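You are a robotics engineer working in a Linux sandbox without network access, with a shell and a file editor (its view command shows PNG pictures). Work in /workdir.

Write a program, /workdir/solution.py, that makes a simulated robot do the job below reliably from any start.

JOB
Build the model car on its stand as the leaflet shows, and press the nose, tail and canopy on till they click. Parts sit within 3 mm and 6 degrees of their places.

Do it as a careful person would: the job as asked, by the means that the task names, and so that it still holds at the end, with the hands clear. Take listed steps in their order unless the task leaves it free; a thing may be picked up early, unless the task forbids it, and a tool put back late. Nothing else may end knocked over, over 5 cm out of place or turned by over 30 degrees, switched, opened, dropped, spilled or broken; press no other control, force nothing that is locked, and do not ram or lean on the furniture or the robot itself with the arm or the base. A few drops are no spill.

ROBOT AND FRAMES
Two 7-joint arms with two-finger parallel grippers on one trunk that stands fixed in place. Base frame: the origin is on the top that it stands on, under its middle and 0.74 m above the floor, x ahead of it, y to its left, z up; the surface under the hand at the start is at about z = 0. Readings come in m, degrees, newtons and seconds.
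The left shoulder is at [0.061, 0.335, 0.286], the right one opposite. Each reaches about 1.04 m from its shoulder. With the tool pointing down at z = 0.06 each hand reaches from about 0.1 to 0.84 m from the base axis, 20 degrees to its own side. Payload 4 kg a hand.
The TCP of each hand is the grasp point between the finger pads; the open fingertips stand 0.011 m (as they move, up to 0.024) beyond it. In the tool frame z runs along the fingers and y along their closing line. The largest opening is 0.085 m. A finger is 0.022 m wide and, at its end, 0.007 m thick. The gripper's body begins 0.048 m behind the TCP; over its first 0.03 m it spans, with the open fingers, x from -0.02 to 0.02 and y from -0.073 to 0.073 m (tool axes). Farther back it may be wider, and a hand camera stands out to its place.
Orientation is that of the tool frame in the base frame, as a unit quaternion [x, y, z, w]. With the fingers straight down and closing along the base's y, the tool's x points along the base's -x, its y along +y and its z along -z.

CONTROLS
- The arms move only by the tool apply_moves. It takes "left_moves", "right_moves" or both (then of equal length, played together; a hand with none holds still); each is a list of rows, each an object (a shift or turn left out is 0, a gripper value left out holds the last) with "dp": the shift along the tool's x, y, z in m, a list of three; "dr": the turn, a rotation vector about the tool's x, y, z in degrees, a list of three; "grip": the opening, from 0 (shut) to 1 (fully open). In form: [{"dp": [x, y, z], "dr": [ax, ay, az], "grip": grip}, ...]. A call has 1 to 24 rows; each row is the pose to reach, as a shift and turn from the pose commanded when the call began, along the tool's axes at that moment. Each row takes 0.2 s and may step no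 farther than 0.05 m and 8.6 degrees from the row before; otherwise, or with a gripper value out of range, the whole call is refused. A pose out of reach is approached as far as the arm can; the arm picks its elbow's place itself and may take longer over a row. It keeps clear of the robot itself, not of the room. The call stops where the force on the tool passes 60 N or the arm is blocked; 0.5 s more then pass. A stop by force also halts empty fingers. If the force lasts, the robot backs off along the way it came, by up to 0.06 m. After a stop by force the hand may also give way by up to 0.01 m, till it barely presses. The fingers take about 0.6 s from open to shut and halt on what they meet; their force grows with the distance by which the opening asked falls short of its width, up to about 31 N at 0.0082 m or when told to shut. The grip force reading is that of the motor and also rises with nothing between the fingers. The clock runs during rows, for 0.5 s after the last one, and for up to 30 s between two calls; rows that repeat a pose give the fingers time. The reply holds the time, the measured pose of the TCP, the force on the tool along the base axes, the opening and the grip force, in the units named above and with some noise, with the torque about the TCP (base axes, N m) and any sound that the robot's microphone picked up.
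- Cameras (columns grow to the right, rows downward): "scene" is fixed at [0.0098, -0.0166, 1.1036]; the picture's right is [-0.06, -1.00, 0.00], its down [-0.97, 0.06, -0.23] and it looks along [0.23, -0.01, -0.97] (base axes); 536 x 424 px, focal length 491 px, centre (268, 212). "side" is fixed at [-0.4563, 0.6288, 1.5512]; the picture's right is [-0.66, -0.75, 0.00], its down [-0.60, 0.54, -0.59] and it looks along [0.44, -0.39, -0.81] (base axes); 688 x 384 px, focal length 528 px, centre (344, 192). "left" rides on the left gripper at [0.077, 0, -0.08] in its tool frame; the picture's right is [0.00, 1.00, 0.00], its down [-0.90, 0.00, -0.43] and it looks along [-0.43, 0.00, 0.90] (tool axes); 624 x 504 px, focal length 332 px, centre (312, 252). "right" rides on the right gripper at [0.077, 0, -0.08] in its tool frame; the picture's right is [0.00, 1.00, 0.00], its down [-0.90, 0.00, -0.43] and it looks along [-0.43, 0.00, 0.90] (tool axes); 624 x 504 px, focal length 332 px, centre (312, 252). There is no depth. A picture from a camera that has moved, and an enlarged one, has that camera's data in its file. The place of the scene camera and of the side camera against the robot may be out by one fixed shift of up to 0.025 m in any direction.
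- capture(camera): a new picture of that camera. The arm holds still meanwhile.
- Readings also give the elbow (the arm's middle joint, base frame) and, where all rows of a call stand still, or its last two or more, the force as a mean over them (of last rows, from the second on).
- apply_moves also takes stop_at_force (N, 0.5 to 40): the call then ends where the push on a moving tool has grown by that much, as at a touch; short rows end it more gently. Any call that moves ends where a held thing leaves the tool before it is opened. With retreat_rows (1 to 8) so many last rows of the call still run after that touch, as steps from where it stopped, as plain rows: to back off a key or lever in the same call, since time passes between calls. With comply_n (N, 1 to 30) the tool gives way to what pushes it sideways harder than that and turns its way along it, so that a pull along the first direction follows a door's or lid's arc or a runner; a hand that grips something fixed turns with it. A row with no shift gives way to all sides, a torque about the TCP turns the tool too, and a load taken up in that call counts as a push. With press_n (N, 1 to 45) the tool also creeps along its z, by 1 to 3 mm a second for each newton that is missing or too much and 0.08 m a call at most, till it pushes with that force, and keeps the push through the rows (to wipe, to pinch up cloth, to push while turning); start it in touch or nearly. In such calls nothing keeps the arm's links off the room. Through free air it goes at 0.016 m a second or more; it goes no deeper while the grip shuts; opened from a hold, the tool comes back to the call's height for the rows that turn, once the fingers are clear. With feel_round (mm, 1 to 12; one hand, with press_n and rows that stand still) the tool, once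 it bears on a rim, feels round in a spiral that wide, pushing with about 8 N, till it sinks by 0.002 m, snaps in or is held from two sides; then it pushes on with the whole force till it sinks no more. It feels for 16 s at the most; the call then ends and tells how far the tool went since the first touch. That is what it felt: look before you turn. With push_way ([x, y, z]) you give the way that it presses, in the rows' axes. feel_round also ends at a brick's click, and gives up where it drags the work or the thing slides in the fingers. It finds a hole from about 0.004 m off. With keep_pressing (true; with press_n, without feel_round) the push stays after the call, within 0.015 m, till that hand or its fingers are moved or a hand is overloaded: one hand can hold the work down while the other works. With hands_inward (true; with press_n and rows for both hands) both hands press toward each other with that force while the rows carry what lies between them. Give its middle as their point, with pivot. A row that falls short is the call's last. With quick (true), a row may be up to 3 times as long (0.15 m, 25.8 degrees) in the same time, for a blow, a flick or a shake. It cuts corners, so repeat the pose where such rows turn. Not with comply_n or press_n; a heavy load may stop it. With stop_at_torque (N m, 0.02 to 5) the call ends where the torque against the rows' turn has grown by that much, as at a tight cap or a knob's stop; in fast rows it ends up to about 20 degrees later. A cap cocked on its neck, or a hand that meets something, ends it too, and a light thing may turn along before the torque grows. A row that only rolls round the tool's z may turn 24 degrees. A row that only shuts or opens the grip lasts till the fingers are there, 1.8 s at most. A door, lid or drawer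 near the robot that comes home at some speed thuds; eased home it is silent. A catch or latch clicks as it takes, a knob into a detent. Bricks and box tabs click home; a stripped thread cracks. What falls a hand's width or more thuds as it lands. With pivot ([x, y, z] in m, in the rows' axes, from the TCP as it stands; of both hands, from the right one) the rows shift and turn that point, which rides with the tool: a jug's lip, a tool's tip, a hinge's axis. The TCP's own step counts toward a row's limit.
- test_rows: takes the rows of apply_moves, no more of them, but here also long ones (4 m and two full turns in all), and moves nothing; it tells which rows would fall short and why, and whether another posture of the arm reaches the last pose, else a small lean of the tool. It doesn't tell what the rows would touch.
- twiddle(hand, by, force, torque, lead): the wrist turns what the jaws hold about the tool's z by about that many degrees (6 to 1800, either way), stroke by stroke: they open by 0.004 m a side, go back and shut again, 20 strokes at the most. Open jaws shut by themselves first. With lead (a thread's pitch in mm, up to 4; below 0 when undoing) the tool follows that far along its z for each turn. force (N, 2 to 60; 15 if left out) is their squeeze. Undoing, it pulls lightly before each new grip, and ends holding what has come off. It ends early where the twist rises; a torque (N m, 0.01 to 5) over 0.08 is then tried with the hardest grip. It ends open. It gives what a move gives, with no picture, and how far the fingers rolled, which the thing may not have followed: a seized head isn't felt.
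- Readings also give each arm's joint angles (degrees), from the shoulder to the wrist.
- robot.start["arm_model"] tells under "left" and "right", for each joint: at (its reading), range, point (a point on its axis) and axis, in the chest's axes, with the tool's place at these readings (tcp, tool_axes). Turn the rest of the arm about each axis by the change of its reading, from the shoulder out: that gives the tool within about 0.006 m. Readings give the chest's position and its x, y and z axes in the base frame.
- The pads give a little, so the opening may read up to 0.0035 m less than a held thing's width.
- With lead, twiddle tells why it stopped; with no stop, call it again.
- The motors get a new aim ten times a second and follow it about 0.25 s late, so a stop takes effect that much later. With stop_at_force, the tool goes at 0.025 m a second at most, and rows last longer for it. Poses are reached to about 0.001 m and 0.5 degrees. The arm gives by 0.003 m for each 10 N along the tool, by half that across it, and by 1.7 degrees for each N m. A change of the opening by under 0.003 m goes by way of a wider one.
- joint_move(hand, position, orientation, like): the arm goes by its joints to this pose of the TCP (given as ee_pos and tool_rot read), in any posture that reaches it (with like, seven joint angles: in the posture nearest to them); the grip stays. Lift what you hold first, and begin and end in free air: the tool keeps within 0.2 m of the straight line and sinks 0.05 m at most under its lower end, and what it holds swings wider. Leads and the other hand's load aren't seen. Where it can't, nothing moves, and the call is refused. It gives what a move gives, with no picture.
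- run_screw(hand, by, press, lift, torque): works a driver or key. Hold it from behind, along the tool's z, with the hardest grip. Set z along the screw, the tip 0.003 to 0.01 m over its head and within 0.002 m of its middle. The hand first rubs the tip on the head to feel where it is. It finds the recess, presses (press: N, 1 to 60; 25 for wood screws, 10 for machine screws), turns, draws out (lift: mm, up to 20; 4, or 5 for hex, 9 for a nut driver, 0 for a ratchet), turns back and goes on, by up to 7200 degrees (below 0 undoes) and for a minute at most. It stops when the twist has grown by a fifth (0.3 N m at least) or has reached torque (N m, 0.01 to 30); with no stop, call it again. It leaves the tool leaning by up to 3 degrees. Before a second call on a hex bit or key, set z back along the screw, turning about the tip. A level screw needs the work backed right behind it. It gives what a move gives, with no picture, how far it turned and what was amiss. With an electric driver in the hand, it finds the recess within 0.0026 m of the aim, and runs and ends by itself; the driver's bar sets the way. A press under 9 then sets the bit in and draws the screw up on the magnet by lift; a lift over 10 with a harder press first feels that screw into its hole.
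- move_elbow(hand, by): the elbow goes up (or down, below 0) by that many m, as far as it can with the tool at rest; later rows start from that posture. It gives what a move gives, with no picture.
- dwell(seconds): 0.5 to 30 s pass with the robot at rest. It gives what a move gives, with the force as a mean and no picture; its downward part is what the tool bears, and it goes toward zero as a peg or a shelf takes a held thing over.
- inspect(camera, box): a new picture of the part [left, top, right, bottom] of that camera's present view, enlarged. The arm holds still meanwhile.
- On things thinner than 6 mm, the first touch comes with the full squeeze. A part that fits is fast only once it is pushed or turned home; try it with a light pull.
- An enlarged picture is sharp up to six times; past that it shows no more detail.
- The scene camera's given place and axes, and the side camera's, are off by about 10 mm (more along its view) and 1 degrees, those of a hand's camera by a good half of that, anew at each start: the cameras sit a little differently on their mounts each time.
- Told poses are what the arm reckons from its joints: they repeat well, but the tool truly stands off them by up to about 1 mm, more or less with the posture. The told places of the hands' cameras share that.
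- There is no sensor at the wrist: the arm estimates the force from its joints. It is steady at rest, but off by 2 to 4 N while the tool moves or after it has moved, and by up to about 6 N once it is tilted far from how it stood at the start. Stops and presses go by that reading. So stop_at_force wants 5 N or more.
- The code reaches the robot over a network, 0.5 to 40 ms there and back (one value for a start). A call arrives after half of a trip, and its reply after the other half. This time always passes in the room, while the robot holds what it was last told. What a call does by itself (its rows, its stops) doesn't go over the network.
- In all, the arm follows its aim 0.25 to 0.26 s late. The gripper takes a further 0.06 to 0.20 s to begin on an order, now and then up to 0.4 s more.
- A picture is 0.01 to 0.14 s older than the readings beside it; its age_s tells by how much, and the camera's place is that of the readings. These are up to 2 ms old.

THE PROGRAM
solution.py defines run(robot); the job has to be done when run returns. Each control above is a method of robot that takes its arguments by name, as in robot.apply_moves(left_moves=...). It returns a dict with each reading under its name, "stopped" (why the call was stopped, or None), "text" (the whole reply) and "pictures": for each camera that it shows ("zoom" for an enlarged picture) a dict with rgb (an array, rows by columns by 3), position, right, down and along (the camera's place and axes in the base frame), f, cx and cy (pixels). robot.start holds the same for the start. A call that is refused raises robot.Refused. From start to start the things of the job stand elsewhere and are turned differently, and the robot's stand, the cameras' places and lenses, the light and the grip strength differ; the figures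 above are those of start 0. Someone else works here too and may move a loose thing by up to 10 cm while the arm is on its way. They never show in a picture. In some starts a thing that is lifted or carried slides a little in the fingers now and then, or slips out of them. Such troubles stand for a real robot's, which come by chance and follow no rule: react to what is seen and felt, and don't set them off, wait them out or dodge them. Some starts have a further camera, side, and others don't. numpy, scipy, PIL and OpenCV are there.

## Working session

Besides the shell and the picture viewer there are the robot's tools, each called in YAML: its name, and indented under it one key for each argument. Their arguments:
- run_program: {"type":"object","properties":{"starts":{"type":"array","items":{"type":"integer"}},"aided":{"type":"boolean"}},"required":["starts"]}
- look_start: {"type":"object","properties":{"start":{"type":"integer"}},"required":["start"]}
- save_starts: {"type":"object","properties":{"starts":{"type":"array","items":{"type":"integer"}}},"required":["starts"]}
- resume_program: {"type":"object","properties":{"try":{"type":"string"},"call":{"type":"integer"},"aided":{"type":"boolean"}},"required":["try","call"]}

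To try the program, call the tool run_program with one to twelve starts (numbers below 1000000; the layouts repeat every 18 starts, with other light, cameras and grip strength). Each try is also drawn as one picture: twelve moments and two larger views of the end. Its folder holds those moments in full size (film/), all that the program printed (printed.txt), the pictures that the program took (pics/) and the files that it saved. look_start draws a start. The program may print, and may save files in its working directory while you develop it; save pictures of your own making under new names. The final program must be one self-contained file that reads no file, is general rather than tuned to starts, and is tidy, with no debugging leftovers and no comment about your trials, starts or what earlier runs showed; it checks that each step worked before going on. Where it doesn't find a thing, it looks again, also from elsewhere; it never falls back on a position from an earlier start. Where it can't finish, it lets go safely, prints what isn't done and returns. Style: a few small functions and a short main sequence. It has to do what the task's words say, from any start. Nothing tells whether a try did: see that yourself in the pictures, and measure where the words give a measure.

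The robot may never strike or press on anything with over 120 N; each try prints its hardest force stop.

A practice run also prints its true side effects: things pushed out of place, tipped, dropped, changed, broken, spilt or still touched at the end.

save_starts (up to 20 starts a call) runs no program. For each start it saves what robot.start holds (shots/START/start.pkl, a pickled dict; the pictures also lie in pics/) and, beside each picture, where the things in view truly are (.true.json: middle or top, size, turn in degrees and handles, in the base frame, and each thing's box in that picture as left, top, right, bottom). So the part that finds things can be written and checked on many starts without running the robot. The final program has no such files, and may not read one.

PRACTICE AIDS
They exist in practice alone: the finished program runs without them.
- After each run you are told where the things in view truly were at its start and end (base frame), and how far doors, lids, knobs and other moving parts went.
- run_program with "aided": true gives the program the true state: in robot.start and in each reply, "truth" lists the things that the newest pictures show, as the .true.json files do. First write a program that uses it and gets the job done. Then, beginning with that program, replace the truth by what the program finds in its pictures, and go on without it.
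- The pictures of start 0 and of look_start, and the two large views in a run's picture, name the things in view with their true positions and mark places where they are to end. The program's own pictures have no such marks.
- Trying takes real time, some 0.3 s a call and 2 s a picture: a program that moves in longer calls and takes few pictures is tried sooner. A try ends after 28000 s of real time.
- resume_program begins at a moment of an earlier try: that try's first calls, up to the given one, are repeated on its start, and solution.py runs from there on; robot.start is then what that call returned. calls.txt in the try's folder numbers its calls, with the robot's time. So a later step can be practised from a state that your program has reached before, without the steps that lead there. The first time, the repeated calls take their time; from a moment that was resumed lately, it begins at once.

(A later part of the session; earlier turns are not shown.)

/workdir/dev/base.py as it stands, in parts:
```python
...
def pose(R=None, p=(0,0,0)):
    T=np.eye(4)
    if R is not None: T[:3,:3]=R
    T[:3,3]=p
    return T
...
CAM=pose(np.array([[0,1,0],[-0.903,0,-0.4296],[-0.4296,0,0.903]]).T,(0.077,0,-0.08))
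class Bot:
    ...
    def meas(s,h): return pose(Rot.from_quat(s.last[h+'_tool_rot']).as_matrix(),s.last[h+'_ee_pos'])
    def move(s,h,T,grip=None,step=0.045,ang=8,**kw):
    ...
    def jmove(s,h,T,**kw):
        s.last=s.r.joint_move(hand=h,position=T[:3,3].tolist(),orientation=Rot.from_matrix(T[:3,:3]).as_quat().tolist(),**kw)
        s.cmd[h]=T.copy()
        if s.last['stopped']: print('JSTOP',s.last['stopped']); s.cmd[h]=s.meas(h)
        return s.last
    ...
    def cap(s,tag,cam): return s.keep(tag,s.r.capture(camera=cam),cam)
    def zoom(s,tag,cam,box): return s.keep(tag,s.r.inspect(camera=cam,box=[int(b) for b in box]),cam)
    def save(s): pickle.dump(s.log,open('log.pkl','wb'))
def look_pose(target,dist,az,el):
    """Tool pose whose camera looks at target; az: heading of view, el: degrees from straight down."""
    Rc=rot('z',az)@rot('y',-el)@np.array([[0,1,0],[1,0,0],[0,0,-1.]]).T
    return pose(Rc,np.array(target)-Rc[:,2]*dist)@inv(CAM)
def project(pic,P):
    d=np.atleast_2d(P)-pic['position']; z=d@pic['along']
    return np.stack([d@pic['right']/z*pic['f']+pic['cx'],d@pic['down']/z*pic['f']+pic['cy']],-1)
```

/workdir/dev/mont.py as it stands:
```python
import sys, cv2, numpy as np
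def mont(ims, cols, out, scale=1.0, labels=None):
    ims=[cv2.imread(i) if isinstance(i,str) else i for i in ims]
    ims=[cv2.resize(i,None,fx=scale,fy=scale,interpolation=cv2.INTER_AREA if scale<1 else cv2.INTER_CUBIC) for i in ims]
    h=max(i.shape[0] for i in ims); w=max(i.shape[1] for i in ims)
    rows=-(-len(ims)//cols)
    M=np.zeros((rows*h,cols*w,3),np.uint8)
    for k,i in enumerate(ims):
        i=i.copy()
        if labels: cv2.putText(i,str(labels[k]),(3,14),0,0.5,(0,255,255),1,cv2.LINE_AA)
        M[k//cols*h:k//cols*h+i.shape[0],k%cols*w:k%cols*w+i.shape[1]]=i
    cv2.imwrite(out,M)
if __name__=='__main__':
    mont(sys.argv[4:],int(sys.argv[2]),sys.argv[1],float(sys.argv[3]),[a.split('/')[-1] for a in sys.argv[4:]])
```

```bash
cd /workdir; ls -la --time-style=full-iso runs/002_start0 solution.py; python3 -c "
import pickle
for s in range(18):
    d=pickle.load(open(f'shots/{s}/start.pkl','rb'))
    print(s,{k:(v['f'],v['rgb'].shape[:2]) for k,v in d['pictures'].items()}, d['pictures']['scene']['position'], d['left_ee_pos'],d['right_ee_pos'],d['left_joint angles'],d['right_joint angles'],d['chest position'])
"
python3 dev/mont.py v/a.png 3 0.9 shots/{1,2,4,5,8,14}/pics/000_left.png
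```

```text
-rw-r--r-- 1 agent agent 3706 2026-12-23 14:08:38.292027528 +0000 solution.py

runs/002_start0:
total 14904
drwxr-xr-x 4 agent agent     4096 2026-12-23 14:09:13.779316573 +0000 .
drwxr-xr-x 3 agent agent     4096 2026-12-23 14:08:56.627315850 +0000 ..
-rw-r--r-- 1 agent agent      412 1970-01-01 00:00:00.000000000 +0000 calls.txt
drwxr-xr-x 2 agent agent     4096 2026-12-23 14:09:13.771316573 +0000 film
-rw-r--r-- 1 agent agent  1021336 1970-01-01 00:00:00.000000000 +0000 film.png
-rw-r--r-- 1 agent agent 14196793 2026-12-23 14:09:10.271316425 +0000 log.pkl
drwxr-xr-x 2 agent agent     4096 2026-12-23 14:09:10.239336729 +0000 pics
-rw-r--r-- 1 agent agent     8703 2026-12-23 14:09:09.240703154 +0000 printed.txt
-rw-r--r-- 1 agent agent     3706 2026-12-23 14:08:56.635239568 +0000 solution.py
0 {'scene': (491.1, (424, 536)), 'right': (332.5, (504, 624)), 'left': (332.5, (504, 624)), 'side': (527.5, (384, 688))} [ 0.0098 -0.0166  1.1036] [0.4395, 0.136, 0.3159] [0.4734, -0.2672, 0.3044] [8.8, 18.3, -25.3, 84.7, 7.9, 78.7, 145.4] [-36.1, 32.6, -74.2, 87.1, 31.5, 84.0, 141.0] [-0.0003, 0.0001, 0.2859]
1 {'scene': (492.6, (424, 536)), 'right': (332.5, (504, 624)), 'left': (332.5, (504, 624)), 'side': (527.5, (384, 688))} [-0.0396  0.1003  1.0654] [0.4129, 0.2002, 0.3187] [0.4291, -0.1654, 0.279] [-6.5, 12.0, -32.7, 93.0, 6.7, 76.9, 153.1] [-9.5, 20.7, -46.0, 93.4, 15.4, 72.6, 140.6] [0.0002, -0.0, 0.2857]
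2 {'scene': (462.3, (424, 536)), 'right': (332.5, (504, 624)), 'left': (332.5, (504, 624)), 'side': (527.5, (384, 688))} [0.0193 0.1766 1.0498] [0.4164, 0.6485, 0.2905] [0.4527, 0.0817, 0.2927] [-29.9, 24.3, 18.7, 79.3, -7.8, 77.7, -131.3] [48.7, 37.3, 5.5, 56.0, -3.4, 86.9, 135.9] [-0.0001, 0.0, 0.2859]
3 {'scene': (447.9, (424, 536)), 'right': (332.5, (504, 624)), 'left': (332.5, (504, 624)), 'side': (527.5, (384, 688))} [-0.109  -0.02    1.0605] [0.3966, 0.232, 0.3215] [0.4471, -0.1079, 0.2598] [-42.6, 31.8, -92.8, 95.8, 31.9, 86.5, 127.3] [9.0, 24.2, -30.5, 88.4, 12.7, 70.9, 138.5] [0.0001, 0.0, 0.2856]
4 {'scene': (460.8, (424, 536)), 'right': (332.5, (504, 624)), 'left': (332.5, (504, 624)), 'side': (527.5, (384, 688))} [ 0.0643 -0.0401  1.1423] [0.4581, -0.0386, 0.3654] [0.4726, -0.5542, 0.3271] [37.6, 33.9, -11.6, 49.7, 6.5, 97.0, 133.5] [-1.4, 25.1, 43.9, 76.4, -17.2, 85.1, -136.1] [-0.0, 0.0001, 0.2859]
5 {'scene': (513.7, (424, 536)), 'right': (332.5, (504, 624)), 'left': (332.5, (504, 624)), 'side': (527.5, (384, 688))} [0.072  0.1904 1.0442] [0.4939, 0.2263, 0.2787] [0.4348, -0.1503, 0.2599] [-18.1, 27.7, -49.0, 85.6, 21.3, 76.3, 147.3] [-1.9, 21.4, -37.9, 94.0, 13.9, 69.3, 140.9] [0.0001, -0.0001, 0.2858]
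6 {'scene': (490.4, (424, 536)), 'right': (332.5, (504, 624)), 'left': (332.5, (504, 624)), 'side': (527.5, (384, 688))} [-0.0818 -0.002   1.0883] [0.4671, 0.2772, 0.2843] [0.4447, -0.117, 0.3221] [-36.5, 29.7, -68.3, 91.2, 28.0, 78.4, 145.0] [5.8, 21.4, -34.1, 81.1, 12.0, 81.1, 140.2] [-0.0001, 0.0, 0.2858]
7 {'scene': (455.5, (424, 536)), 'right': (332.5, (504, 624)), 'left': (332.5, (504, 624)), 'side': (375.1, (384, 688))} [ 0.062  -0.1249  1.0477] [0.421, 0.183, 0.3477] [0.4347, -0.1488, 0.3445] [-7.9, 14.2, -38.7, 85.9, 8.8, 83.0, 149.0] [-3.4, 18.7, -41.0, 81.9, 12.2, 83.9, 142.6] [-0.0001, -0.0001, 0.286]
8 {'scene': (351.4, (424, 536)), 'right': (332.5, (504, 624)), 'left': (332.5, (504, 624)), 'side': (527.5, (384, 688))} [ 0.1555 -0.1353  1.1017] [0.4244, 0.1759, 0.3008] [0.5032, -0.2045, 0.2784] [-6.9, 16.8, -39.1, 91.9, 10.8, 75.2, 146.2] [-16.8, 31.5, -53.9, 82.8, 25.5, 78.6, 141.9] [0.0001, 0.0001, 0.2858]
9 {'scene': (498.7, (424, 536)), 'right': (332.5, (504, 624)), 'left': (332.5, (504, 624)), 'side': (527.5, (384, 688))} [-0.1348  0.0943  1.0778] [0.4487, 0.3072, 0.2665] [0.4479, -0.1046, 0.2988] [-46.8, 35.9, -81.7, 97.2, 36.2, 79.2, 139.2] [8.1, 23.2, -32.8, 82.8, 12.6, 77.7, 138.5] [-0.0001, 0.0001, 0.2858]
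10 {'scene': (419.3, (424, 536)), 'right': (332.5, (504, 624)), 'left': (332.5, (504, 624)), 'side': (527.5, (384, 688))} [-0.133   0.114   1.0801] [0.4695, 0.2732, 0.2801] [0.4474, -0.1057, 0.2787] [-35.6, 30.3, -68.0, 91.3, 28.5, 77.9, 144.3] [7.8, 23.9, -32.9, 85.7, 13.2, 74.3, 138.0] [-0.0, -0.0001, 0.2858]
11 {'scene': (508.7, (424, 536)), 'right': (332.5, (504, 624)), 'left': (332.5, (504, 624)), 'side': (394.9, (384, 688))} [0.0664 0.0414 1.0653] [0.4201, 0.1861, 0.2848] [0.4295, -0.1646, 0.3145] [-0.6, 14.6, -28.4, 95.8, 7.4, 71.4, 150.8] [-9.1, 18.8, -45.4, 88.4, 13.6, 78.4, 142.5] [-0.0001, 0.0, 0.2856]
12 {'scene': (474.8, (424, 536)), 'right': (332.5, (504, 624)), 'left': (332.5, (504, 624)), 'side': (393.0, (384, 688))} [-0.0131 -0.1186  1.056 ] [0.4701, 0.2729, 0.3118] [0.4501, -0.0936, 0.2791] [-27.0, 21.6, -49.8, 87.1, 16.6, 79.0, 156.0] [11.0, 24.6, -30.3, 84.0, 12.5, 74.8, 137.7] [0.0001, -0.0001, 0.2857]
13 {'scene': (420.3, (424, 536)), 'right': (332.5, (504, 624)), 'left': (332.5, (504, 624)), 'side': (527.5, (384, 688))} [ 0.041  -0.0194  1.1285] [0.5417, 0.0412, 0.311] [0.4579, -0.3672, 0.2824] [22.0, 37.5, -19.9, 54.5, 12.0, 89.7, 141.9] [39.4, 20.4, 62.0, 96.4, -18.7, 74.4, -153.8] [0.0, 0.0001, 0.2857]
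14 {'scene': (582.5, (424, 536)), 'right': (332.5, (504, 624)), 'left': (332.5, (504, 624)), 'side': (527.5, (384, 688))} [-0.1973  0.0385  1.3875] [0.4235, 0.3423, 0.3386] [0.3742, -0.042, 0.35] [-57.9, 34.0, -93.8, 91.2, 33.9, 91.1, 144.1] [41.0, 15.6, -1.9, 80.1, 0.5, 84.2, 137.3] [0.0002, 0.0001, 0.2858]
15 {'scene': (389.5, (424, 536)), 'right': (332.5, (504, 624)), 'left': (332.5, (504, 624)), 'side': (447.8, (384, 688))} [-0.0446  0.2156  1.1165] [0.4453, 0.3122, 0.3339] [0.4297, -0.1647, 0.2802] [-49.1, 31.8, -85.0, 88.3, 31.7, 88.7, 144.1] [-5.3, 19.2, -39.8, 93.3, 12.9, 72.2, 143.1] [0.0, -0.0, 0.2858]
16 {'scene': (525.2, (424, 536)), 'right': (332.5, (504, 624)), 'left': (332.5, (504, 624)), 'side': (504.1, (384, 688))} [ 0.2091 -0.0664  1.1137] [0.496, 0.2217, 0.3012] [0.4909, -0.2332, 0.3188] [-19.5, 28.8, -54.1, 81.8, 23.3, 81.1, 145.2] [-25.0, 29.9, -62.5, 80.7, 26.4, 84.9, 143.5] [0.0001, -0.0001, 0.2858]
17 {'scene': (473.5, (424, 536)), 'right': (332.5, (504, 624)), 'left': (332.5, (504, 624)), 'side': (527.5, (384, 688))} [ 0.1903 -0.093   1.1145] [0.4505, 0.0913, 0.2962] [0.4422, -0.3166, 0.2612] [12.7, 23.9, -28.4, 81.4, 11.4, 77.6, 138.5] [-49.4, 43.1, -91.4, 99.1, 43.4, 84.2, 132.2] [0.0001, -0.0001, 0.2858]
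```

View /workdir/v/a.png

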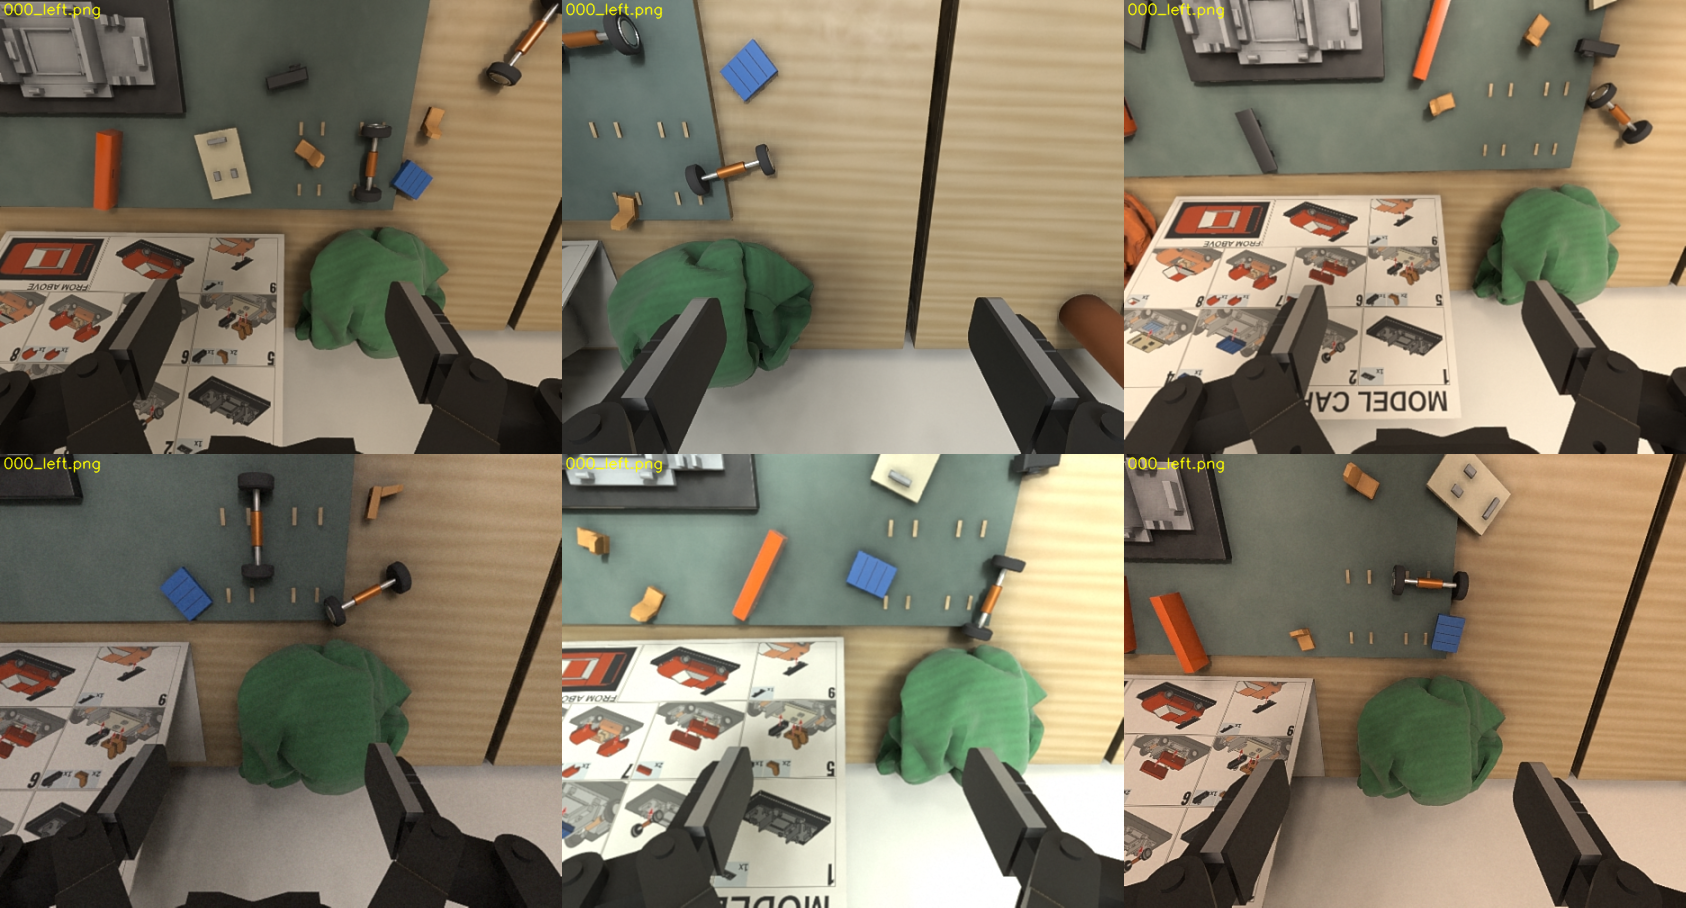

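```bash
cd /workdir; cat > dev/kin.py <<'EOF'
class Chain:
    def __init__(s, model, chest):
        s.at=np.radians(model['at']); s.range=np.array(model['range'])
        s.point=np.array(model['point'])+chest; s.axis=np.array(model['axis']); s.axis/=np.linalg.norm(s.axis,axis=1)[:,None]
        s.tool=pose(Rot.from_matrix(np.array(model['tool_axes']).T).as_matrix(),np.array(model['tcp'])+chest)
    def forward(s,q):
        T=np.tile(np.eye(4),(len(q),1,1)); pts=[];axs=[]
        for j in range(7):
            pts.append(T[:,:3,:3]@s.point[j]+T[:,:3,3]); axs.append(T[:,:3,:3]@s.axis[j])
            S=np.tile(np.eye(4),(len(q),1,1))
            S[:,:3,:3]=Rot.from_rotvec((q[:,j]-s.at[j])[:,None]*s.axis[j]).as_matrix()
            S[:,:3,3]=s.point[j]-S[:,:3,:3]@s.point[j]
            T=T@S
        return T@s.tool,np.stack(pts,1),np.stack(axs,1)
    def solve(s,G):
        G=np.asarray(G).reshape(-1,4,4)
        w=G[:,:3,3]-0.31*G[:,:3,2]-s.point[0]
        q=np.tile(np.radians([0,25,0,90,0,60,0.]),(len(G),1)); q[:,0]=np.arctan2(w[:,1],w[:,0])*s.axis[0,2]
        for it in range(25):
            T,p,a=s.forward(q)
            if it==0:
                q[:,6]=np.einsum('ni,ni->n',Rot.from_matrix(G[:,:3,:3]@T[:,:3,:3].transpose(0,2,1)).as_rotvec(),a[:,6]); continue
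            e=np.hstack([G[:,:3,3]-0.31*G[:,:3,2]-T[:,:3,3]+0.31*T[:,:3,2],0.3*Rot.from_matrix(G[:,:3,:3]@T[:,:3,:3].transpose(0,2,1)).as_rotvec()])
            J=np.concatenate([np.cross(a,(T[:,:3,3]-0.31*T[:,:3,2])[:,None]-p),0.3*a],2); J[:,2]=0
            dq=(J@np.linalg.solve(J.transpose(0,2,1)@J+1e-4*np.eye(6),e[...,None]))[...,0]
            q+=dq/np.maximum(1,np.abs(dq).max(1)/0.5)[:,None]
        q=(np.degrees(q)+180)%360-180
        m=np.minimum(q-s.range[:,0],s.range[:,1]-q).min(1)
        return q,np.where(np.linalg.norm(e,axis=1)<0.003,m,-99),p
def chains(robot): return {h:Chain(robot.start['arm_model'][h],np.array(robot.start['chest position'])) for h in('left','right')}
def go(b,ch,h,T):
    q,m,p=ch[h].solve(T)
    try: r=b.jmove(h,T,like=q[0].tolist())
    except b.r.Refused as e:
        print('REFUSED',h,q.round(),m,e); return None
    print(h,q[0].round(),m.round(),'->',r[h+'_joint angles'],r['time_s'], (b.meas(h)[:3,3]-T[:3,3]).round(4)); return r
def frame(z,x,p):
    z=np.array(z,float);z/=np.linalg.norm(z);x=np.array(x,float);x-=z*(x@z);x/=np.linalg.norm(x)
    return pose(np.array([x,np.cross(z,x),z]).T,p)
EOF
cat > dev/e2.py <<'EOF'
def run(robot):
    b=Bot(robot); ch=chains(robot)
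    go(b,ch,'left',frame((0,0,-1),(1,0,0),(0.35,0.2,0.15)))
    go(b,ch,'right',look_pose((0.35,0.2,0.28),0.5,90,90))
    b.cap('hand','right'); b.zoom('hand','right',(140,110,484,394))
    b.move('left',frame((0,0,-1),(0,1,0),(0.35,0.2,0.15)),grip=1.0); print(b.last['left_joint angles'])
    b.zoom('hand','right',(140,110,484,394))
    for g in (1,0.7,0.35,0):
        b.move('left',b.cmd['left'],grip=g); print(b.last['left_width'],b.last['left_finger_force'],b.last['time_s'])
        b.zoom('hand','right',(245,135,379,245)); b.cap('own','left')
    go(b,ch,'left',frame((0,0,-1),(1,0,0),(0.35,0.5,0.25)))
    go(b,ch,'right',look_pose((0.0,0.0,0.3),0.55,150,90))
    b.cap('trunk','right')
    go(b,ch,'left',look_pose((0.0,0.0,0.3),0.55,-120,90))
    b.cap('trunk','left')
    b.cap('s','side')
    b.save()
EOF
cat dev/base.py dev/kin.py dev/e2.py > solution.py; python3 -c "
from solution import *
class R: start=pickle.load(open('shots/1/start.pkl','rb'))
ch=chains(R)
for h,T in [('left',frame((0,0,-1),(1,0,0),(0.35,0.2,0.15))),('right',look_pose((0.35,0.2,0.28),0.5,90,90)),('right',look_pose((0.0,0.0,0.3),0.55,150,90)),('left',look_pose((0.0,0.0,0.3),0.55,-120,90))]:
    t=time.time();q,m,p=ch[h].solve(T); print(q.round(),m,p[0,5].round(2),time.time()-t)
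"
```

```text
[[ 24.  15.   0. 123.  -0.  42. -24.]] [21.8428224] [0.35 0.2  0.46] 0.005043506622314453
[[-27.  17.   0. 123. -54.  86. -35.]] [21.7934013] [ 0.35 -0.47  0.45] 0.005140066146850586
[[ -3.  42.   0.  72. -29. 124. -29.]] [-6.81654617] [ 0.63 -0.36  0.47] 0.005117654800415039
[[-45.  25.   0. 104. -15. 114. -13.]] [3.09795759] [0.36 0.63 0.47] 0.00507807731628418
```

```bash
cd /workdir; sed -i 's/(0.0,0.0,0.3),0.55,150,90/(0.0,0.0,0.2),0.5,150,75/; s/(0.0,0.0,0.3),0.55,-120,90/(0.0,0.0,0.3),0.5,-120,85/' dev/e2.py; cat dev/base.py dev/kin.py dev/e2.py > solution.py
```

```text
(no output)
```

run_program:
  starts: [1]
  aided: true

```text
start 1: the program ran to its end; ended at 39 s after 24 calls; force stops 0; side effects: none; picture: runs/003_start1/film.png
truly, at the start (base frame, m): wheel set middle [0.425, 0.311, 0.029], turned -90.0 degrees; model seat middle [0.414, 0.232, 0.027], turned -123.0 degrees; side panel middle [0.362, -0.195, 0.03], turned 0.0 degrees; wheel set middle [0.288, 0.47, 0.018], turned 62.0 degrees; model seat middle [0.377, 0.387, 0.015], turned 167.0 degrees; side panel middle [0.436, -0.025, 0.03], turned 163.0 degrees; battery block middle [0.451, 0.373, 0.012], turned 57.0 degrees; cabin floor middle [0.431, 0.122, 0.02], turned -170.0 degrees; dashboard middle [0.327, 0.202, 0.022], turned 14.0 degrees; rear wing middle [0.41, -0.348, 0.021], turned -170.0 degrees; car nose middle [0.176, -0.135, 0.026], turned 19.0 degrees; car tail middle [0.182, -0.281, 0.029], turned 178.0 degrees; canopy middle [0.214, -0.419, 0.025], turned 84.0 degrees; chassis stand middle [0.305, -0.045, 0.04], turned -90.0 degrees; coupe board middle [0.345, -0.045, 0.008], turned -90.0 degrees; car leaflet middle [0.634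, -0.008, 0.133], turned -90.0 degrees
truly, at the end (base frame, m): wheel set middle [0.425, 0.311, 0.029], turned -90.0 degrees; model seat middle [0.414, 0.232, 0.027], turned -123.0 degrees; side panel middle [0.362, -0.195, 0.03], turned 0.0 degrees; wheel set middle [0.288, 0.47, 0.018], turned 62.0 degrees; model seat middle [0.377, 0.387, 0.015], turned 167.0 degrees; side panel middle [0.436, -0.025, 0.03], turned 163.0 degrees; battery block middle [0.451, 0.373, 0.012], turned 57.0 degrees; cabin floor middle [0.431, 0.122, 0.02], turned -170.0 degrees; dashboard middle [0.327, 0.202, 0.022], turned 14.0 degrees; rear wing middle [0.41, -0.348, 0.021], turned -170.0 degrees; car nose middle [0.176, -0.135, 0.026], turned 19.0 degrees; car tail middle [0.182, -0.281, 0.029], turned 178.0 degrees; canopy middle [0.214, -0.419, 0.025], turned 84.0 degrees; chassis stand middle [0.305, -0.045, 0.04], turned -90.0 degrees; coupe board middle [0.345, -0.045, 0.008], turned -90.0 degrees; car leaflet middle [0.634, -0.008, 0.133], turned -90.0 degrees
left [ 24.  15.   0. 123.  -0.  42. -24.] [22.] -> [24.2, 14.8, 0.4, 123.1, -0.1, 42.2, -23.6] 9.6 [-0.0001  0.0003 -0.0001]
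right [-27.  17.   0. 123. -54.  86. -35.] [22.] -> [-25.3, 16.6, 1.4, 123.1, -54.0, 86.4, -35.0] 19.1 [0.     0.0002 0.    ]
[39.8, 14.8, 19.1, 123.8, -7.2, 42.3, -106.1]
0.0853 0.0 22.8
0.0593 0.0 24.0
0.0291 0.0 25.1
0.0 19.8 26.2
left [-31.   8.   0. 109.  -0.  63.  31.] [36.] -> [-29.0, 7.7, 2.0, 109.3, -0.6, 63.0, 31.3] 33.9 [ 0.0003 -0.0001  0.0003]
right [  3.  25.   0.  89. -26. 108. -32.] [9.] -> [2.4, 25.4, -0.8, 89.0, -25.9, 108.1, -31.6] 36.1 [ 0.      0.0001 -0.0003]
left [-42.  13.   0. 110. -17. 115. -17.] [2.] -> [-41.0, 12.9, 0.9, 109.6, -17.1, 114.6, -16.7] 39.4 [ 0.0004  0.0005 -0.    ]
```

```bash
cd /workdir; cat > dev/meas.py <<'EOF'
import sys; sys.path.insert(0,'/workdir/dev')
from base import *
from mont import mont
def rectify(pic,origin,u,v,ur,vr,ppm,grid=5,gain=1.0):
    """picture resampled on plane origin+u*a+v*b (mm), with ruler grid"""
    a=np.arange(ur[0],ur[1],1/ppm); b=np.arange(vr[1],vr[0],-1/ppm)
    A,B=np.meshgrid(a,b)
    P=np.array(origin)+A[...,None]*np.array(u)/1000+B[...,None]*np.array(v)/1000
    uv=project(pic,P.reshape(-1,3)).reshape(*A.shape,2).astype(np.float32)-0.5
    im=cv2.remap(pic['rgb'][...,::-1].copy(),uv[...,0],uv[...,1],cv2.INTER_CUBIC)
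    im=(255*(im/255.)**(1/gain)).astype(np.uint8)
    ov=im.copy()
    for x in range(int(np.ceil(ur[0]/grid)*grid),int(ur[1]),grid):
        X=int(round((x-ur[0])*ppm)); cv2.line(ov,(X,0),(X,9999),(255,255,0),1)
    for y in range(int(np.ceil(vr[0]/grid)*grid),int(vr[1]),grid):
        Y=int(round((vr[1]-y)*ppm)); cv2.line(ov,(0,Y),(9999,Y),(255,255,0),1)
    im=cv2.addWeighted(im,0.75,ov,0.25,0)
    for x in range(int(np.ceil(ur[0]/grid)*grid),int(ur[1]),grid):
        cv2.putText(im,str(x),(int((x-ur[0])*ppm)-8,im.shape[0]-4),0,0.35,(0,255,255),1,cv2.LINE_AA)
    for y in range(int(np.ceil(vr[0]/grid)*grid),int(vr[1]),grid):
        cv2.putText(im,str(y),(1,int((vr[1]-y)*ppm)+4),0,0.35,(0,255,255),1,cv2.LINE_AA)
    return im
EOF
python3 -c "
import sys; sys.path.insert(0,'dev')
from meas import *
L=pickle.load(open('runs/003_start1/log.pkl','rb'))
o=(0.35,0.2,0.15)
ims=[rectify(L[i],o,(1,0,0),(0,0,1),(-120,140),(-40,360),2,20,1.6) for i in (1,2)]
ims+= [cv2.resize(np.vstack([L[i]['rgb'][::-1,::-1,::-1] for i in (11,12)]),None,fx=0.79,fy=0.79)]
mont(ims,3,'v/a.png')
mont([rectify(L[i],o,(1,0,0),(0,0,1),(-85,85),(-30,100),3,10,1.8) for i in (3,5,7,9)]+[cv2.resize(L[i]['rgb'][...,::-1],None,fx=.77,fy=.77) for i in (4,6,8,10)],4,'v/b.png',0.95)
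"
```

```text
(no output)
```

View /workdir/v/a.png

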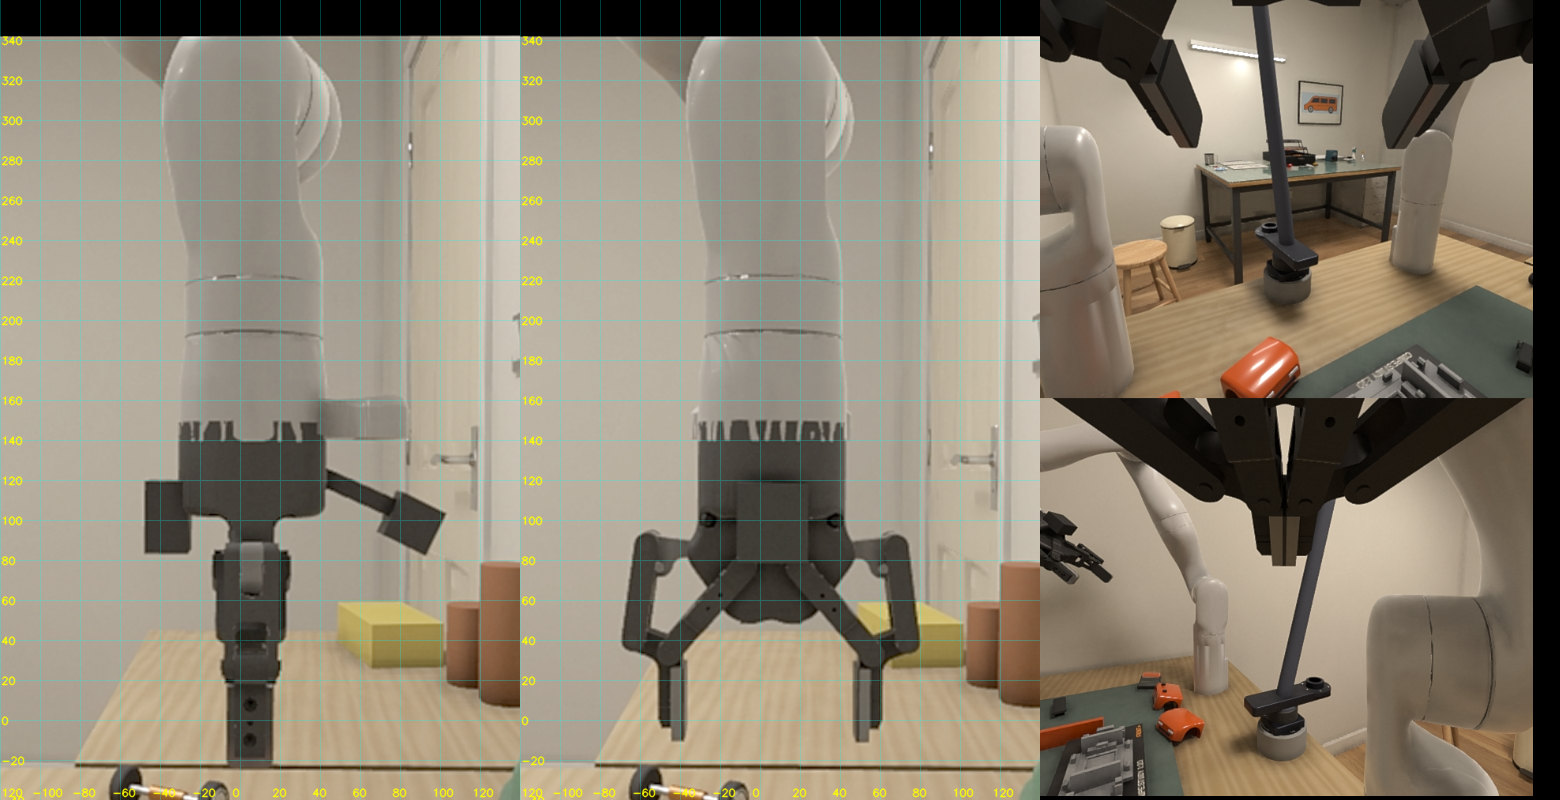

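View /workdir/v/b.png

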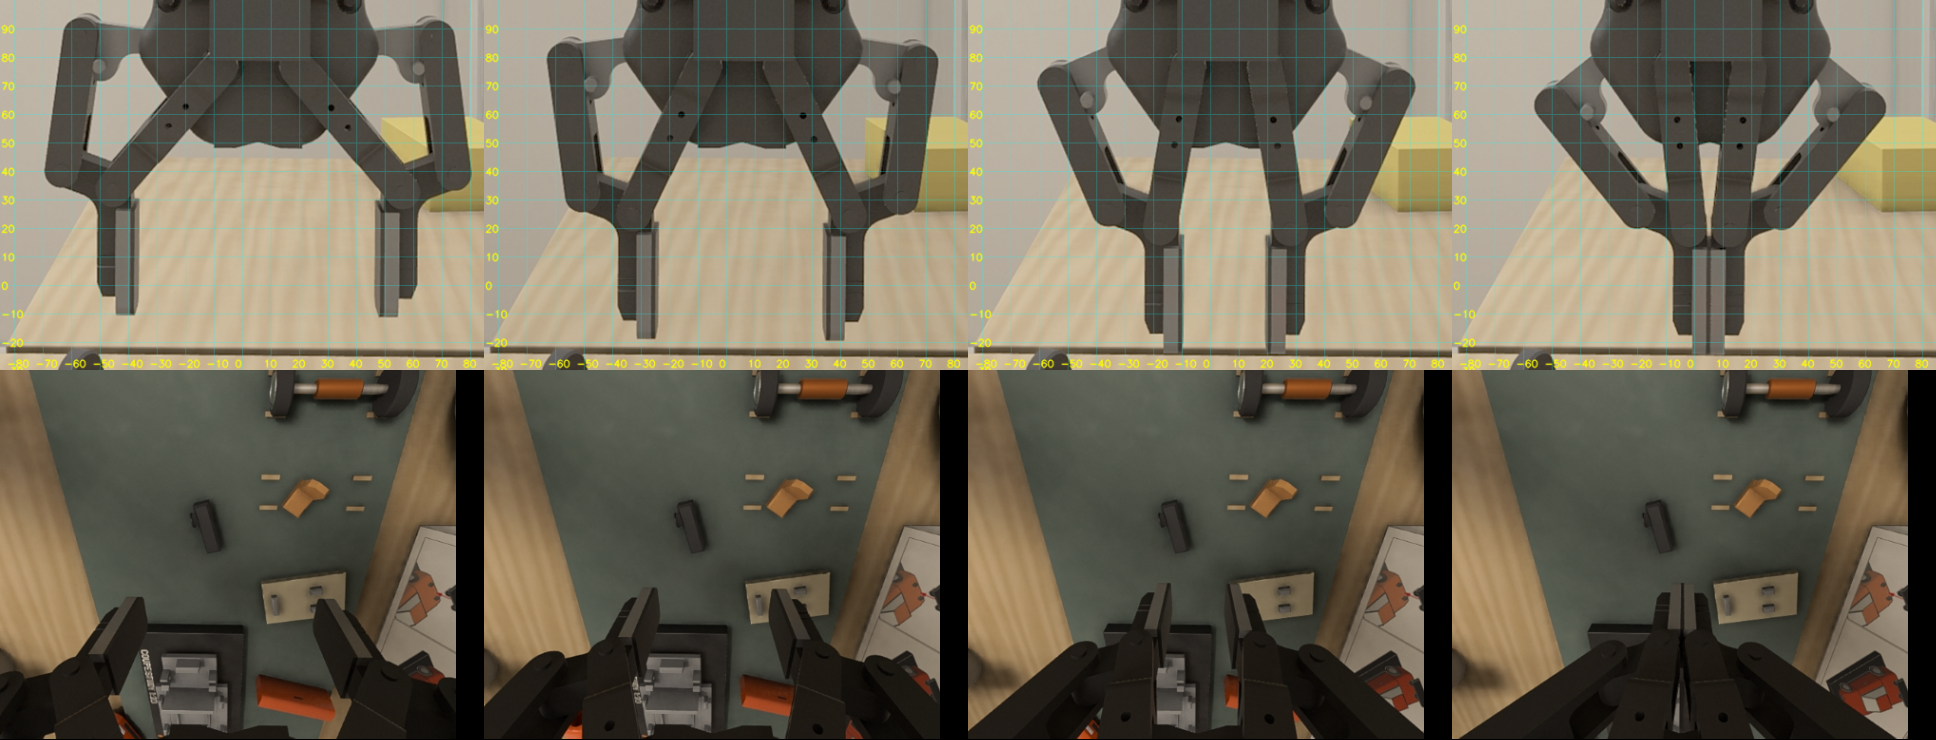

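```bash
cd /workdir; df -h /workdir | tail -1
cat > dev/e3.py <<'EOF'
def clear(T,p):
    pts=np.array([T[:3,3]-T[:3,2]*d for d in (0,0.08,0.16,0.24,0.31)]+[(T@CAM)[:3,3]]+[p[3],p[4]])
    if (pts[:,0]>0.52+0.45*np.minimum(pts[:,2],0.5)-0.09).any(): return False
    for c in ((0.0,0),(0.06,0.33),(0.06,-0.33)):
        if (np.linalg.norm(pts[:6,:2]-c,axis=1)<0.15).any(): return False
    return (np.abs(pts[:,1])<0.68).all()
def run(robot):
    b=Bot(robot); ch=chains(robot)
    PARK={'left':frame((0,0,-1),(1,1,0),(0.25,0.62,0.3)),'right':frame((0,0,-1),(1,-1,0),(0.25,-0.56,0.3))}
    things=[t for t in robot.start['truth'] if 'shirt' not in t['name'] and t['name'] not in('car leaflet','coupe board')]
    go(b,ch,'right',PARK['right'])
    done=set()
    for h in ('left','right'):
        for i,t in enumerate(things):
            c=np.array(t['centre']); big=t['name']=='chassis stand'
            dist=0.25 if big else 0.2
            views=[(0,az,0) for az in (0,90,180,270)]+[(1+k,az,72) for k,az in enumerate((0,90,180,270))]+[(5+k,az,45) for k,az in enumerate((45,135,225,315))]
            todo=[]
            for key,az,el in views:
                key=(i,key,h if big else 0)
                T=look_pose(c,dist,az+t['yaw'],el); q,m,p=ch[h].solve(T)
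                if key in done or m[0]<4 or not clear(T,p[0]): continue
                if (p[0,5,1]<-0.25 if h=='left' else p[0,5,1]>0.3): continue
                todo.append((q[0,6],key,az,el,T))
            for _,key,az,el,T in sorted(todo,key=lambda a:a[0]):
                up=T.copy(); up[2,3]=max(0.19,T[2,3])
                if go(b,ch,h,up) is None: continue
                b.move(h,T); b.last=robot.dwell(seconds=0.5)
                r=np.linalg.norm(t['size'])/2/dist*332+(0 if big else 18)
                d=b.zoom((t['name'],i,az,el),h,(312-r,252-r*0.8,312+r,252+r*0.8)); d['thing']=t; d['truth']=None; d['q']=b.last[h+'_joint angles']
                d['rgb']=cv2.imencode('.png',d['rgb'])[1]
                done.add(key)
                b.move(h,up)
        go(b,ch,h,PARK[h])
    b.save(); print('\n'*40+' '*3000)
EOF
cat dev/base.py dev/kin.py dev/e3.py > solution.py
```

```text
/dev/vda        252G  1.5G   80G   2% /
```

run_program:
  starts: [1,2]
  aided: true

```text
start 1: the program ran to its end; ended at 863 s after 488 calls; force stops 0; side effects: none; picture: runs/004_start1/film.png
truly, at the start (base frame, m): wheel set middle [0.425, 0.311, 0.029], turned -90.0 degrees; model seat middle [0.414, 0.232, 0.027], turned -123.0 degrees; side panel middle [0.362, -0.195, 0.03], turned 0.0 degrees; wheel set middle [0.288, 0.47, 0.018], turned 62.0 degrees; model seat middle [0.377, 0.387, 0.015], turned 167.0 degrees; side panel middle [0.436, -0.025, 0.03], turned 163.0 degrees; battery block middle [0.451, 0.373, 0.012], turned 57.0 degrees; cabin floor middle [0.431, 0.122, 0.02], turned -170.0 degrees; dashboard middle [0.327, 0.202, 0.022], turned 14.0 degrees; rear wing middle [0.41, -0.348, 0.021], turned -170.0 degrees; car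 nose middle [0.176, -0.135, 0.026], turned 19.0 degrees; car tail middle [0.182, -0.281, 0.029], turned 178.0 degrees; canopy middle [0.214, -0.419, 0.025], turned 84.0 degrees; chassis stand middle [0.305, -0.045, 0.04], turned -90.0 degrees; coupe board middle [0.345, -0.045, 0.008], turned -90.0 degrees; car leaflet middle [0.634, -0.008, 0.133], turned -90.0 degrees
truly, at the end (base frame, m): wheel set middle [0.425, 0.311, 0.029], turned -90.0 degrees; model seat middle [0.414, 0.232, 0.027], turned -123.0 degrees; side panel middle [0.362, -0.195, 0.03], turned 0.0 degrees; wheel set middle [0.288, 0.47, 0.018], turned 62.0 degrees; model seat middle [0.377, 0.387, 0.015], turned 167.0 degrees; side panel middle [0.436, -0.025, 0.03], turned 163.0 degrees; battery block middle [0.451, 0.373, 0.012], turned 57.0 degrees; cabin floor middle [0.431, 0.122, 0.02], turned -170.0 degrees; dashboard middle [0.327, 0.202, 0.022], turned 14.0 degrees; rear wing middle [0.41, -0.348, 0.021], turned -170.0 degrees; car nose middle [0.176, -0.135, 0.026], turned 19.0 degrees; car tail middle [0.182, -0.281, 0.029], turned 178.0 degrees; canopy middle [0.214, -0.419, 0.025], turned 84.0 degrees

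start 2: the program ran to its end; ended at 726 s after 423 calls; force stops 0; side effects: none; picture: runs/004_start2/film.png
truly, at the start (base frame, m): wheel set middle [0.428, 0.521, 0.024], turned -165.0 degrees; model seat middle [0.478, 0.384, 0.027], turned 168.0 degrees; side panel middle [0.472, 0.156, 0.03], turned 76.0 degrees; wheel set middle [0.301, 0.402, 0.03], turned 6.0 degrees; model seat middle [0.166, 0.288, 0.014], turned 13.0 degrees; side panel middle [0.167, 0.001, 0.018], turned 106.0 degrees; battery block middle [0.327, 0.549, 0.005], turned 128.0 degrees; cabin floor middle [0.153, 0.404, 0.008], turned 103.0 degrees; dashboard middle [0.164, 0.183, 0.01], turned -93.0 degrees; rear wing middle [0.332, -0.21, 0.021], turned -160.0 degrees; car nose middle [0.227, -0.123, 0.03], turned 178.0 degrees; car tail middle [0.454, -0.151, 0.033], turned 39.0 degrees; canopy middle [0.208, -0.236, 0.027], turned 162.0 degrees; car leaflet middle [0.627, 0.113, 0.133], turned -89.0 degrees; chassis stand middle [0.305, 0.105, 0.04], turned -90.0 degrees; coupe board middle [0.345, 0.105, 0.008], turned -90.0 degrees
truly, at the end (base frame, m): wheel set middle [0.428, 0.521, 0.024], turned -165.0 degrees; model seat middle [0.478, 0.384, 0.027], turned 168.0 degrees; side panel middle [0.472, 0.156, 0.03], turned 76.0 degrees; wheel set middle [0.301, 0.402, 0.03], turned 6.0 degrees; model seat middle [0.166, 0.288, 0.014], turned 13.0 degrees; side panel middle [0.167, 0.001, 0.018], turned 106.0 degrees; battery block middle [0.327, 0.549, 0.005], turned 128.0 degrees; cabin floor middle [0.153, 0.404, 0.008], turned 103.0 degrees; dashboard middle [0.164, 0.183, 0.01], turned -93.0 degrees; rear wing middle [0.332, -0.21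, 0.021], turned -160.0 degrees; car nose middle [0.227, -0.123, 0.03], turned 178.0 degrees; car tail middle [0.454, -0.151, 0.033], turned 39.0 degrees; canopy middle [0.208, -0.236, 0.027], turned 162.0 degrees; orange t-shirt middle [0.615, -0.252, 0.044], its own corners (two of the hem, then the upper outer ends) [[0.521, -0.26, 0.003], [0.625, -0.233, 0.002], [0.534, -0.381, 0.012], [0.546, -0.193, 0.001]], the middle of its top edge [0.725, -0.284, 0.004], 12% lying open
```

```bash
cd /workdir; ls -la --time-style=full-iso runs/004_start*/{solution.py,log.pkl}; grep -h 'REFUS\|STOP' runs/004_start*/printed.txt | cut -c1-300; head -20 runs/004_start1/calls.txt;  python3 -c "
import pickle,collections
for s in (1,2):
    L=pickle.load(open(f'runs/004_start{s}/log.pkl','rb'))
    d=collections.defaultdict(list)
    for k,p in enumerate(L): d[p['tag'][:2]].append(f\"{p['cam'][0]}{p['tag'][2]}/{p['tag'][3]}\")
    for k,v in d.items(): print(s,k,' '.join(v))
"
```

```text
-rw-r--r-- 1 agent agent 29709017 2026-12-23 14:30:18.059369899 +0000 runs/004_start1/log.pkl
-rw-r--r-- 1 agent agent     7136 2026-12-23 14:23:18.844106678 +0000 runs/004_start1/solution.py
-rw-r--r-- 1 agent agent 26002359 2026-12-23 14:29:32.515367978 +0000 runs/004_start2/log.pkl
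-rw-r--r-- 1 agent agent     7136 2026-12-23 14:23:15.611929676 +0000 runs/004_start2/solution.py
STOP stopped in row 2 (right hand): the arm was blocked; the commanded pose is now the measured one
JSTOP stopped (right hand): the arm was blocked; the commanded pose is now the measured one
STOP stopped in row 2 (right hand): the arm was blocked; the commanded pose is now the measured one
JSTOP stopped (right hand): the arm was blocked (hand on something outside); the commanded pose is now the measured one
1 7.5 s joint_move
2 22.5 s joint_move
3 23.4 s apply_moves
4 24.4 s dwell
5 24.4 s inspect
6 25.4 s apply_moves
7 28.8 s joint_move
8 29.8 s apply_moves
9 30.8 s dwell
10 30.8 s inspect
11 31.8 s apply_moves
12 35.6 s joint_move
13 36.7 s apply_moves
14 37.7 s dwell
15 37.7 s inspect
16 39.0 s apply_moves
17 43.2 s joint_move
18 44.3 s apply_moves
19 45.3 s dwell
20 45.3 s inspect
1 ('wheel set', 0) l0/0 l45/45 l0/72 l180/72 l135/45 l180/0
1 ('model seat', 1) l90/0 l0/0 l45/45 l180/72 l225/45 l135/45 l180/0
1 ('side panel', 2) l180/0 l225/45 l270/72 l90/0 l0/0 l315/45 r135/45 r90/72
1 ('wheel set', 3) l270/0 l225/45 l270/72 l135/45 l90/72 l45/45 l0/0
1 ('model seat', 4) l180/0 l90/0 l135/45 l45/45 l270/72 l315/45 l270/0
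1 ('side panel', 5) l90/0 l135/45 l0/0 l180/72 l315/45 l225/45 l270/0 l180/0 r270/72
1 ('battery block', 6) l180/0 l225/45 l0/72 l45/45 l90/0 l315/45 l0/0
1 ('cabin floor', 7) l135/45 l90/0 l0/0 l90/72 l270/72 l225/45 l270/0 l180/0
1 ('dashboard', 8) l270/0 l225/45 l135/45 l90/72 l45/45 l0/0 r315/45
1 ('rear wing', 9) l45/45 l90/72 l270/0 r225/45 r270/72 r135/45
1 ('car nose', 10) l225/45 l180/72 l135/45 l0/0
1 ('car tail', 11) l45/45 l90/72 r0/72
1 ('canopy', 12) l180/72 r45/45 r90/72 r135/45 r180/0
1 ('chassis stand', 13) l0/0 l315/45 l225/45 l135/45 l180/0 l90/0 l45/45 r180/0 r225/45 r315/45 r45/45 r0/0 r90/0
2 ('wheel set', 0) l90/0 l135/45 l45/45 l225/45 l0/0
2 ('model seat', 1) l90/0 l135/45 l270/72 l0/0 l225/45
2 ('side panel', 2) l180/0 l225/45 l90/0 l0/72 l315/45 l0/0 r270/72
2 ('wheel set', 3) l270/0 l225/45 l90/72 l135/45 l90/0 r45/45
2 ('model seat', 4) l180/72 l135/45 l90/72
2 ('side panel', 5) l135/45 l45/45 l90/72 l270/0
2 ('battery block', 6) l180/0 l225/45 l0/72 l45/45 l315/45
2 ('cabin floor', 7) l135/45 l90/72
2 ('dashboard', 8) l0/0 l270/72 l225/45 l180/72 l90/0 r315/45
2 ('rear wing', 9) l45/45 l270/0 l135/45 l180/0 r315/45 r270/72 r90/72
2 ('car nose', 10) l45/45 l0/72 l315/45 l270/0 l180/0 r90/72
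2 ('car tail', 11) l225/45 l90/0 l315/45 l0/0 r45/45 r270/72
2 ('canopy', 12) l45/45 l90/72 l270/0 l135/45 r0/72
2 ('chassis stand', 13) l0/0 l270/0 l315/45 l0/72 l225/45 l180/72 l135/45 l180/0 l90/0 r180/0 r270/0 r225/45 r315/45 r45/45 r0/0 r90/0 r135/45
```

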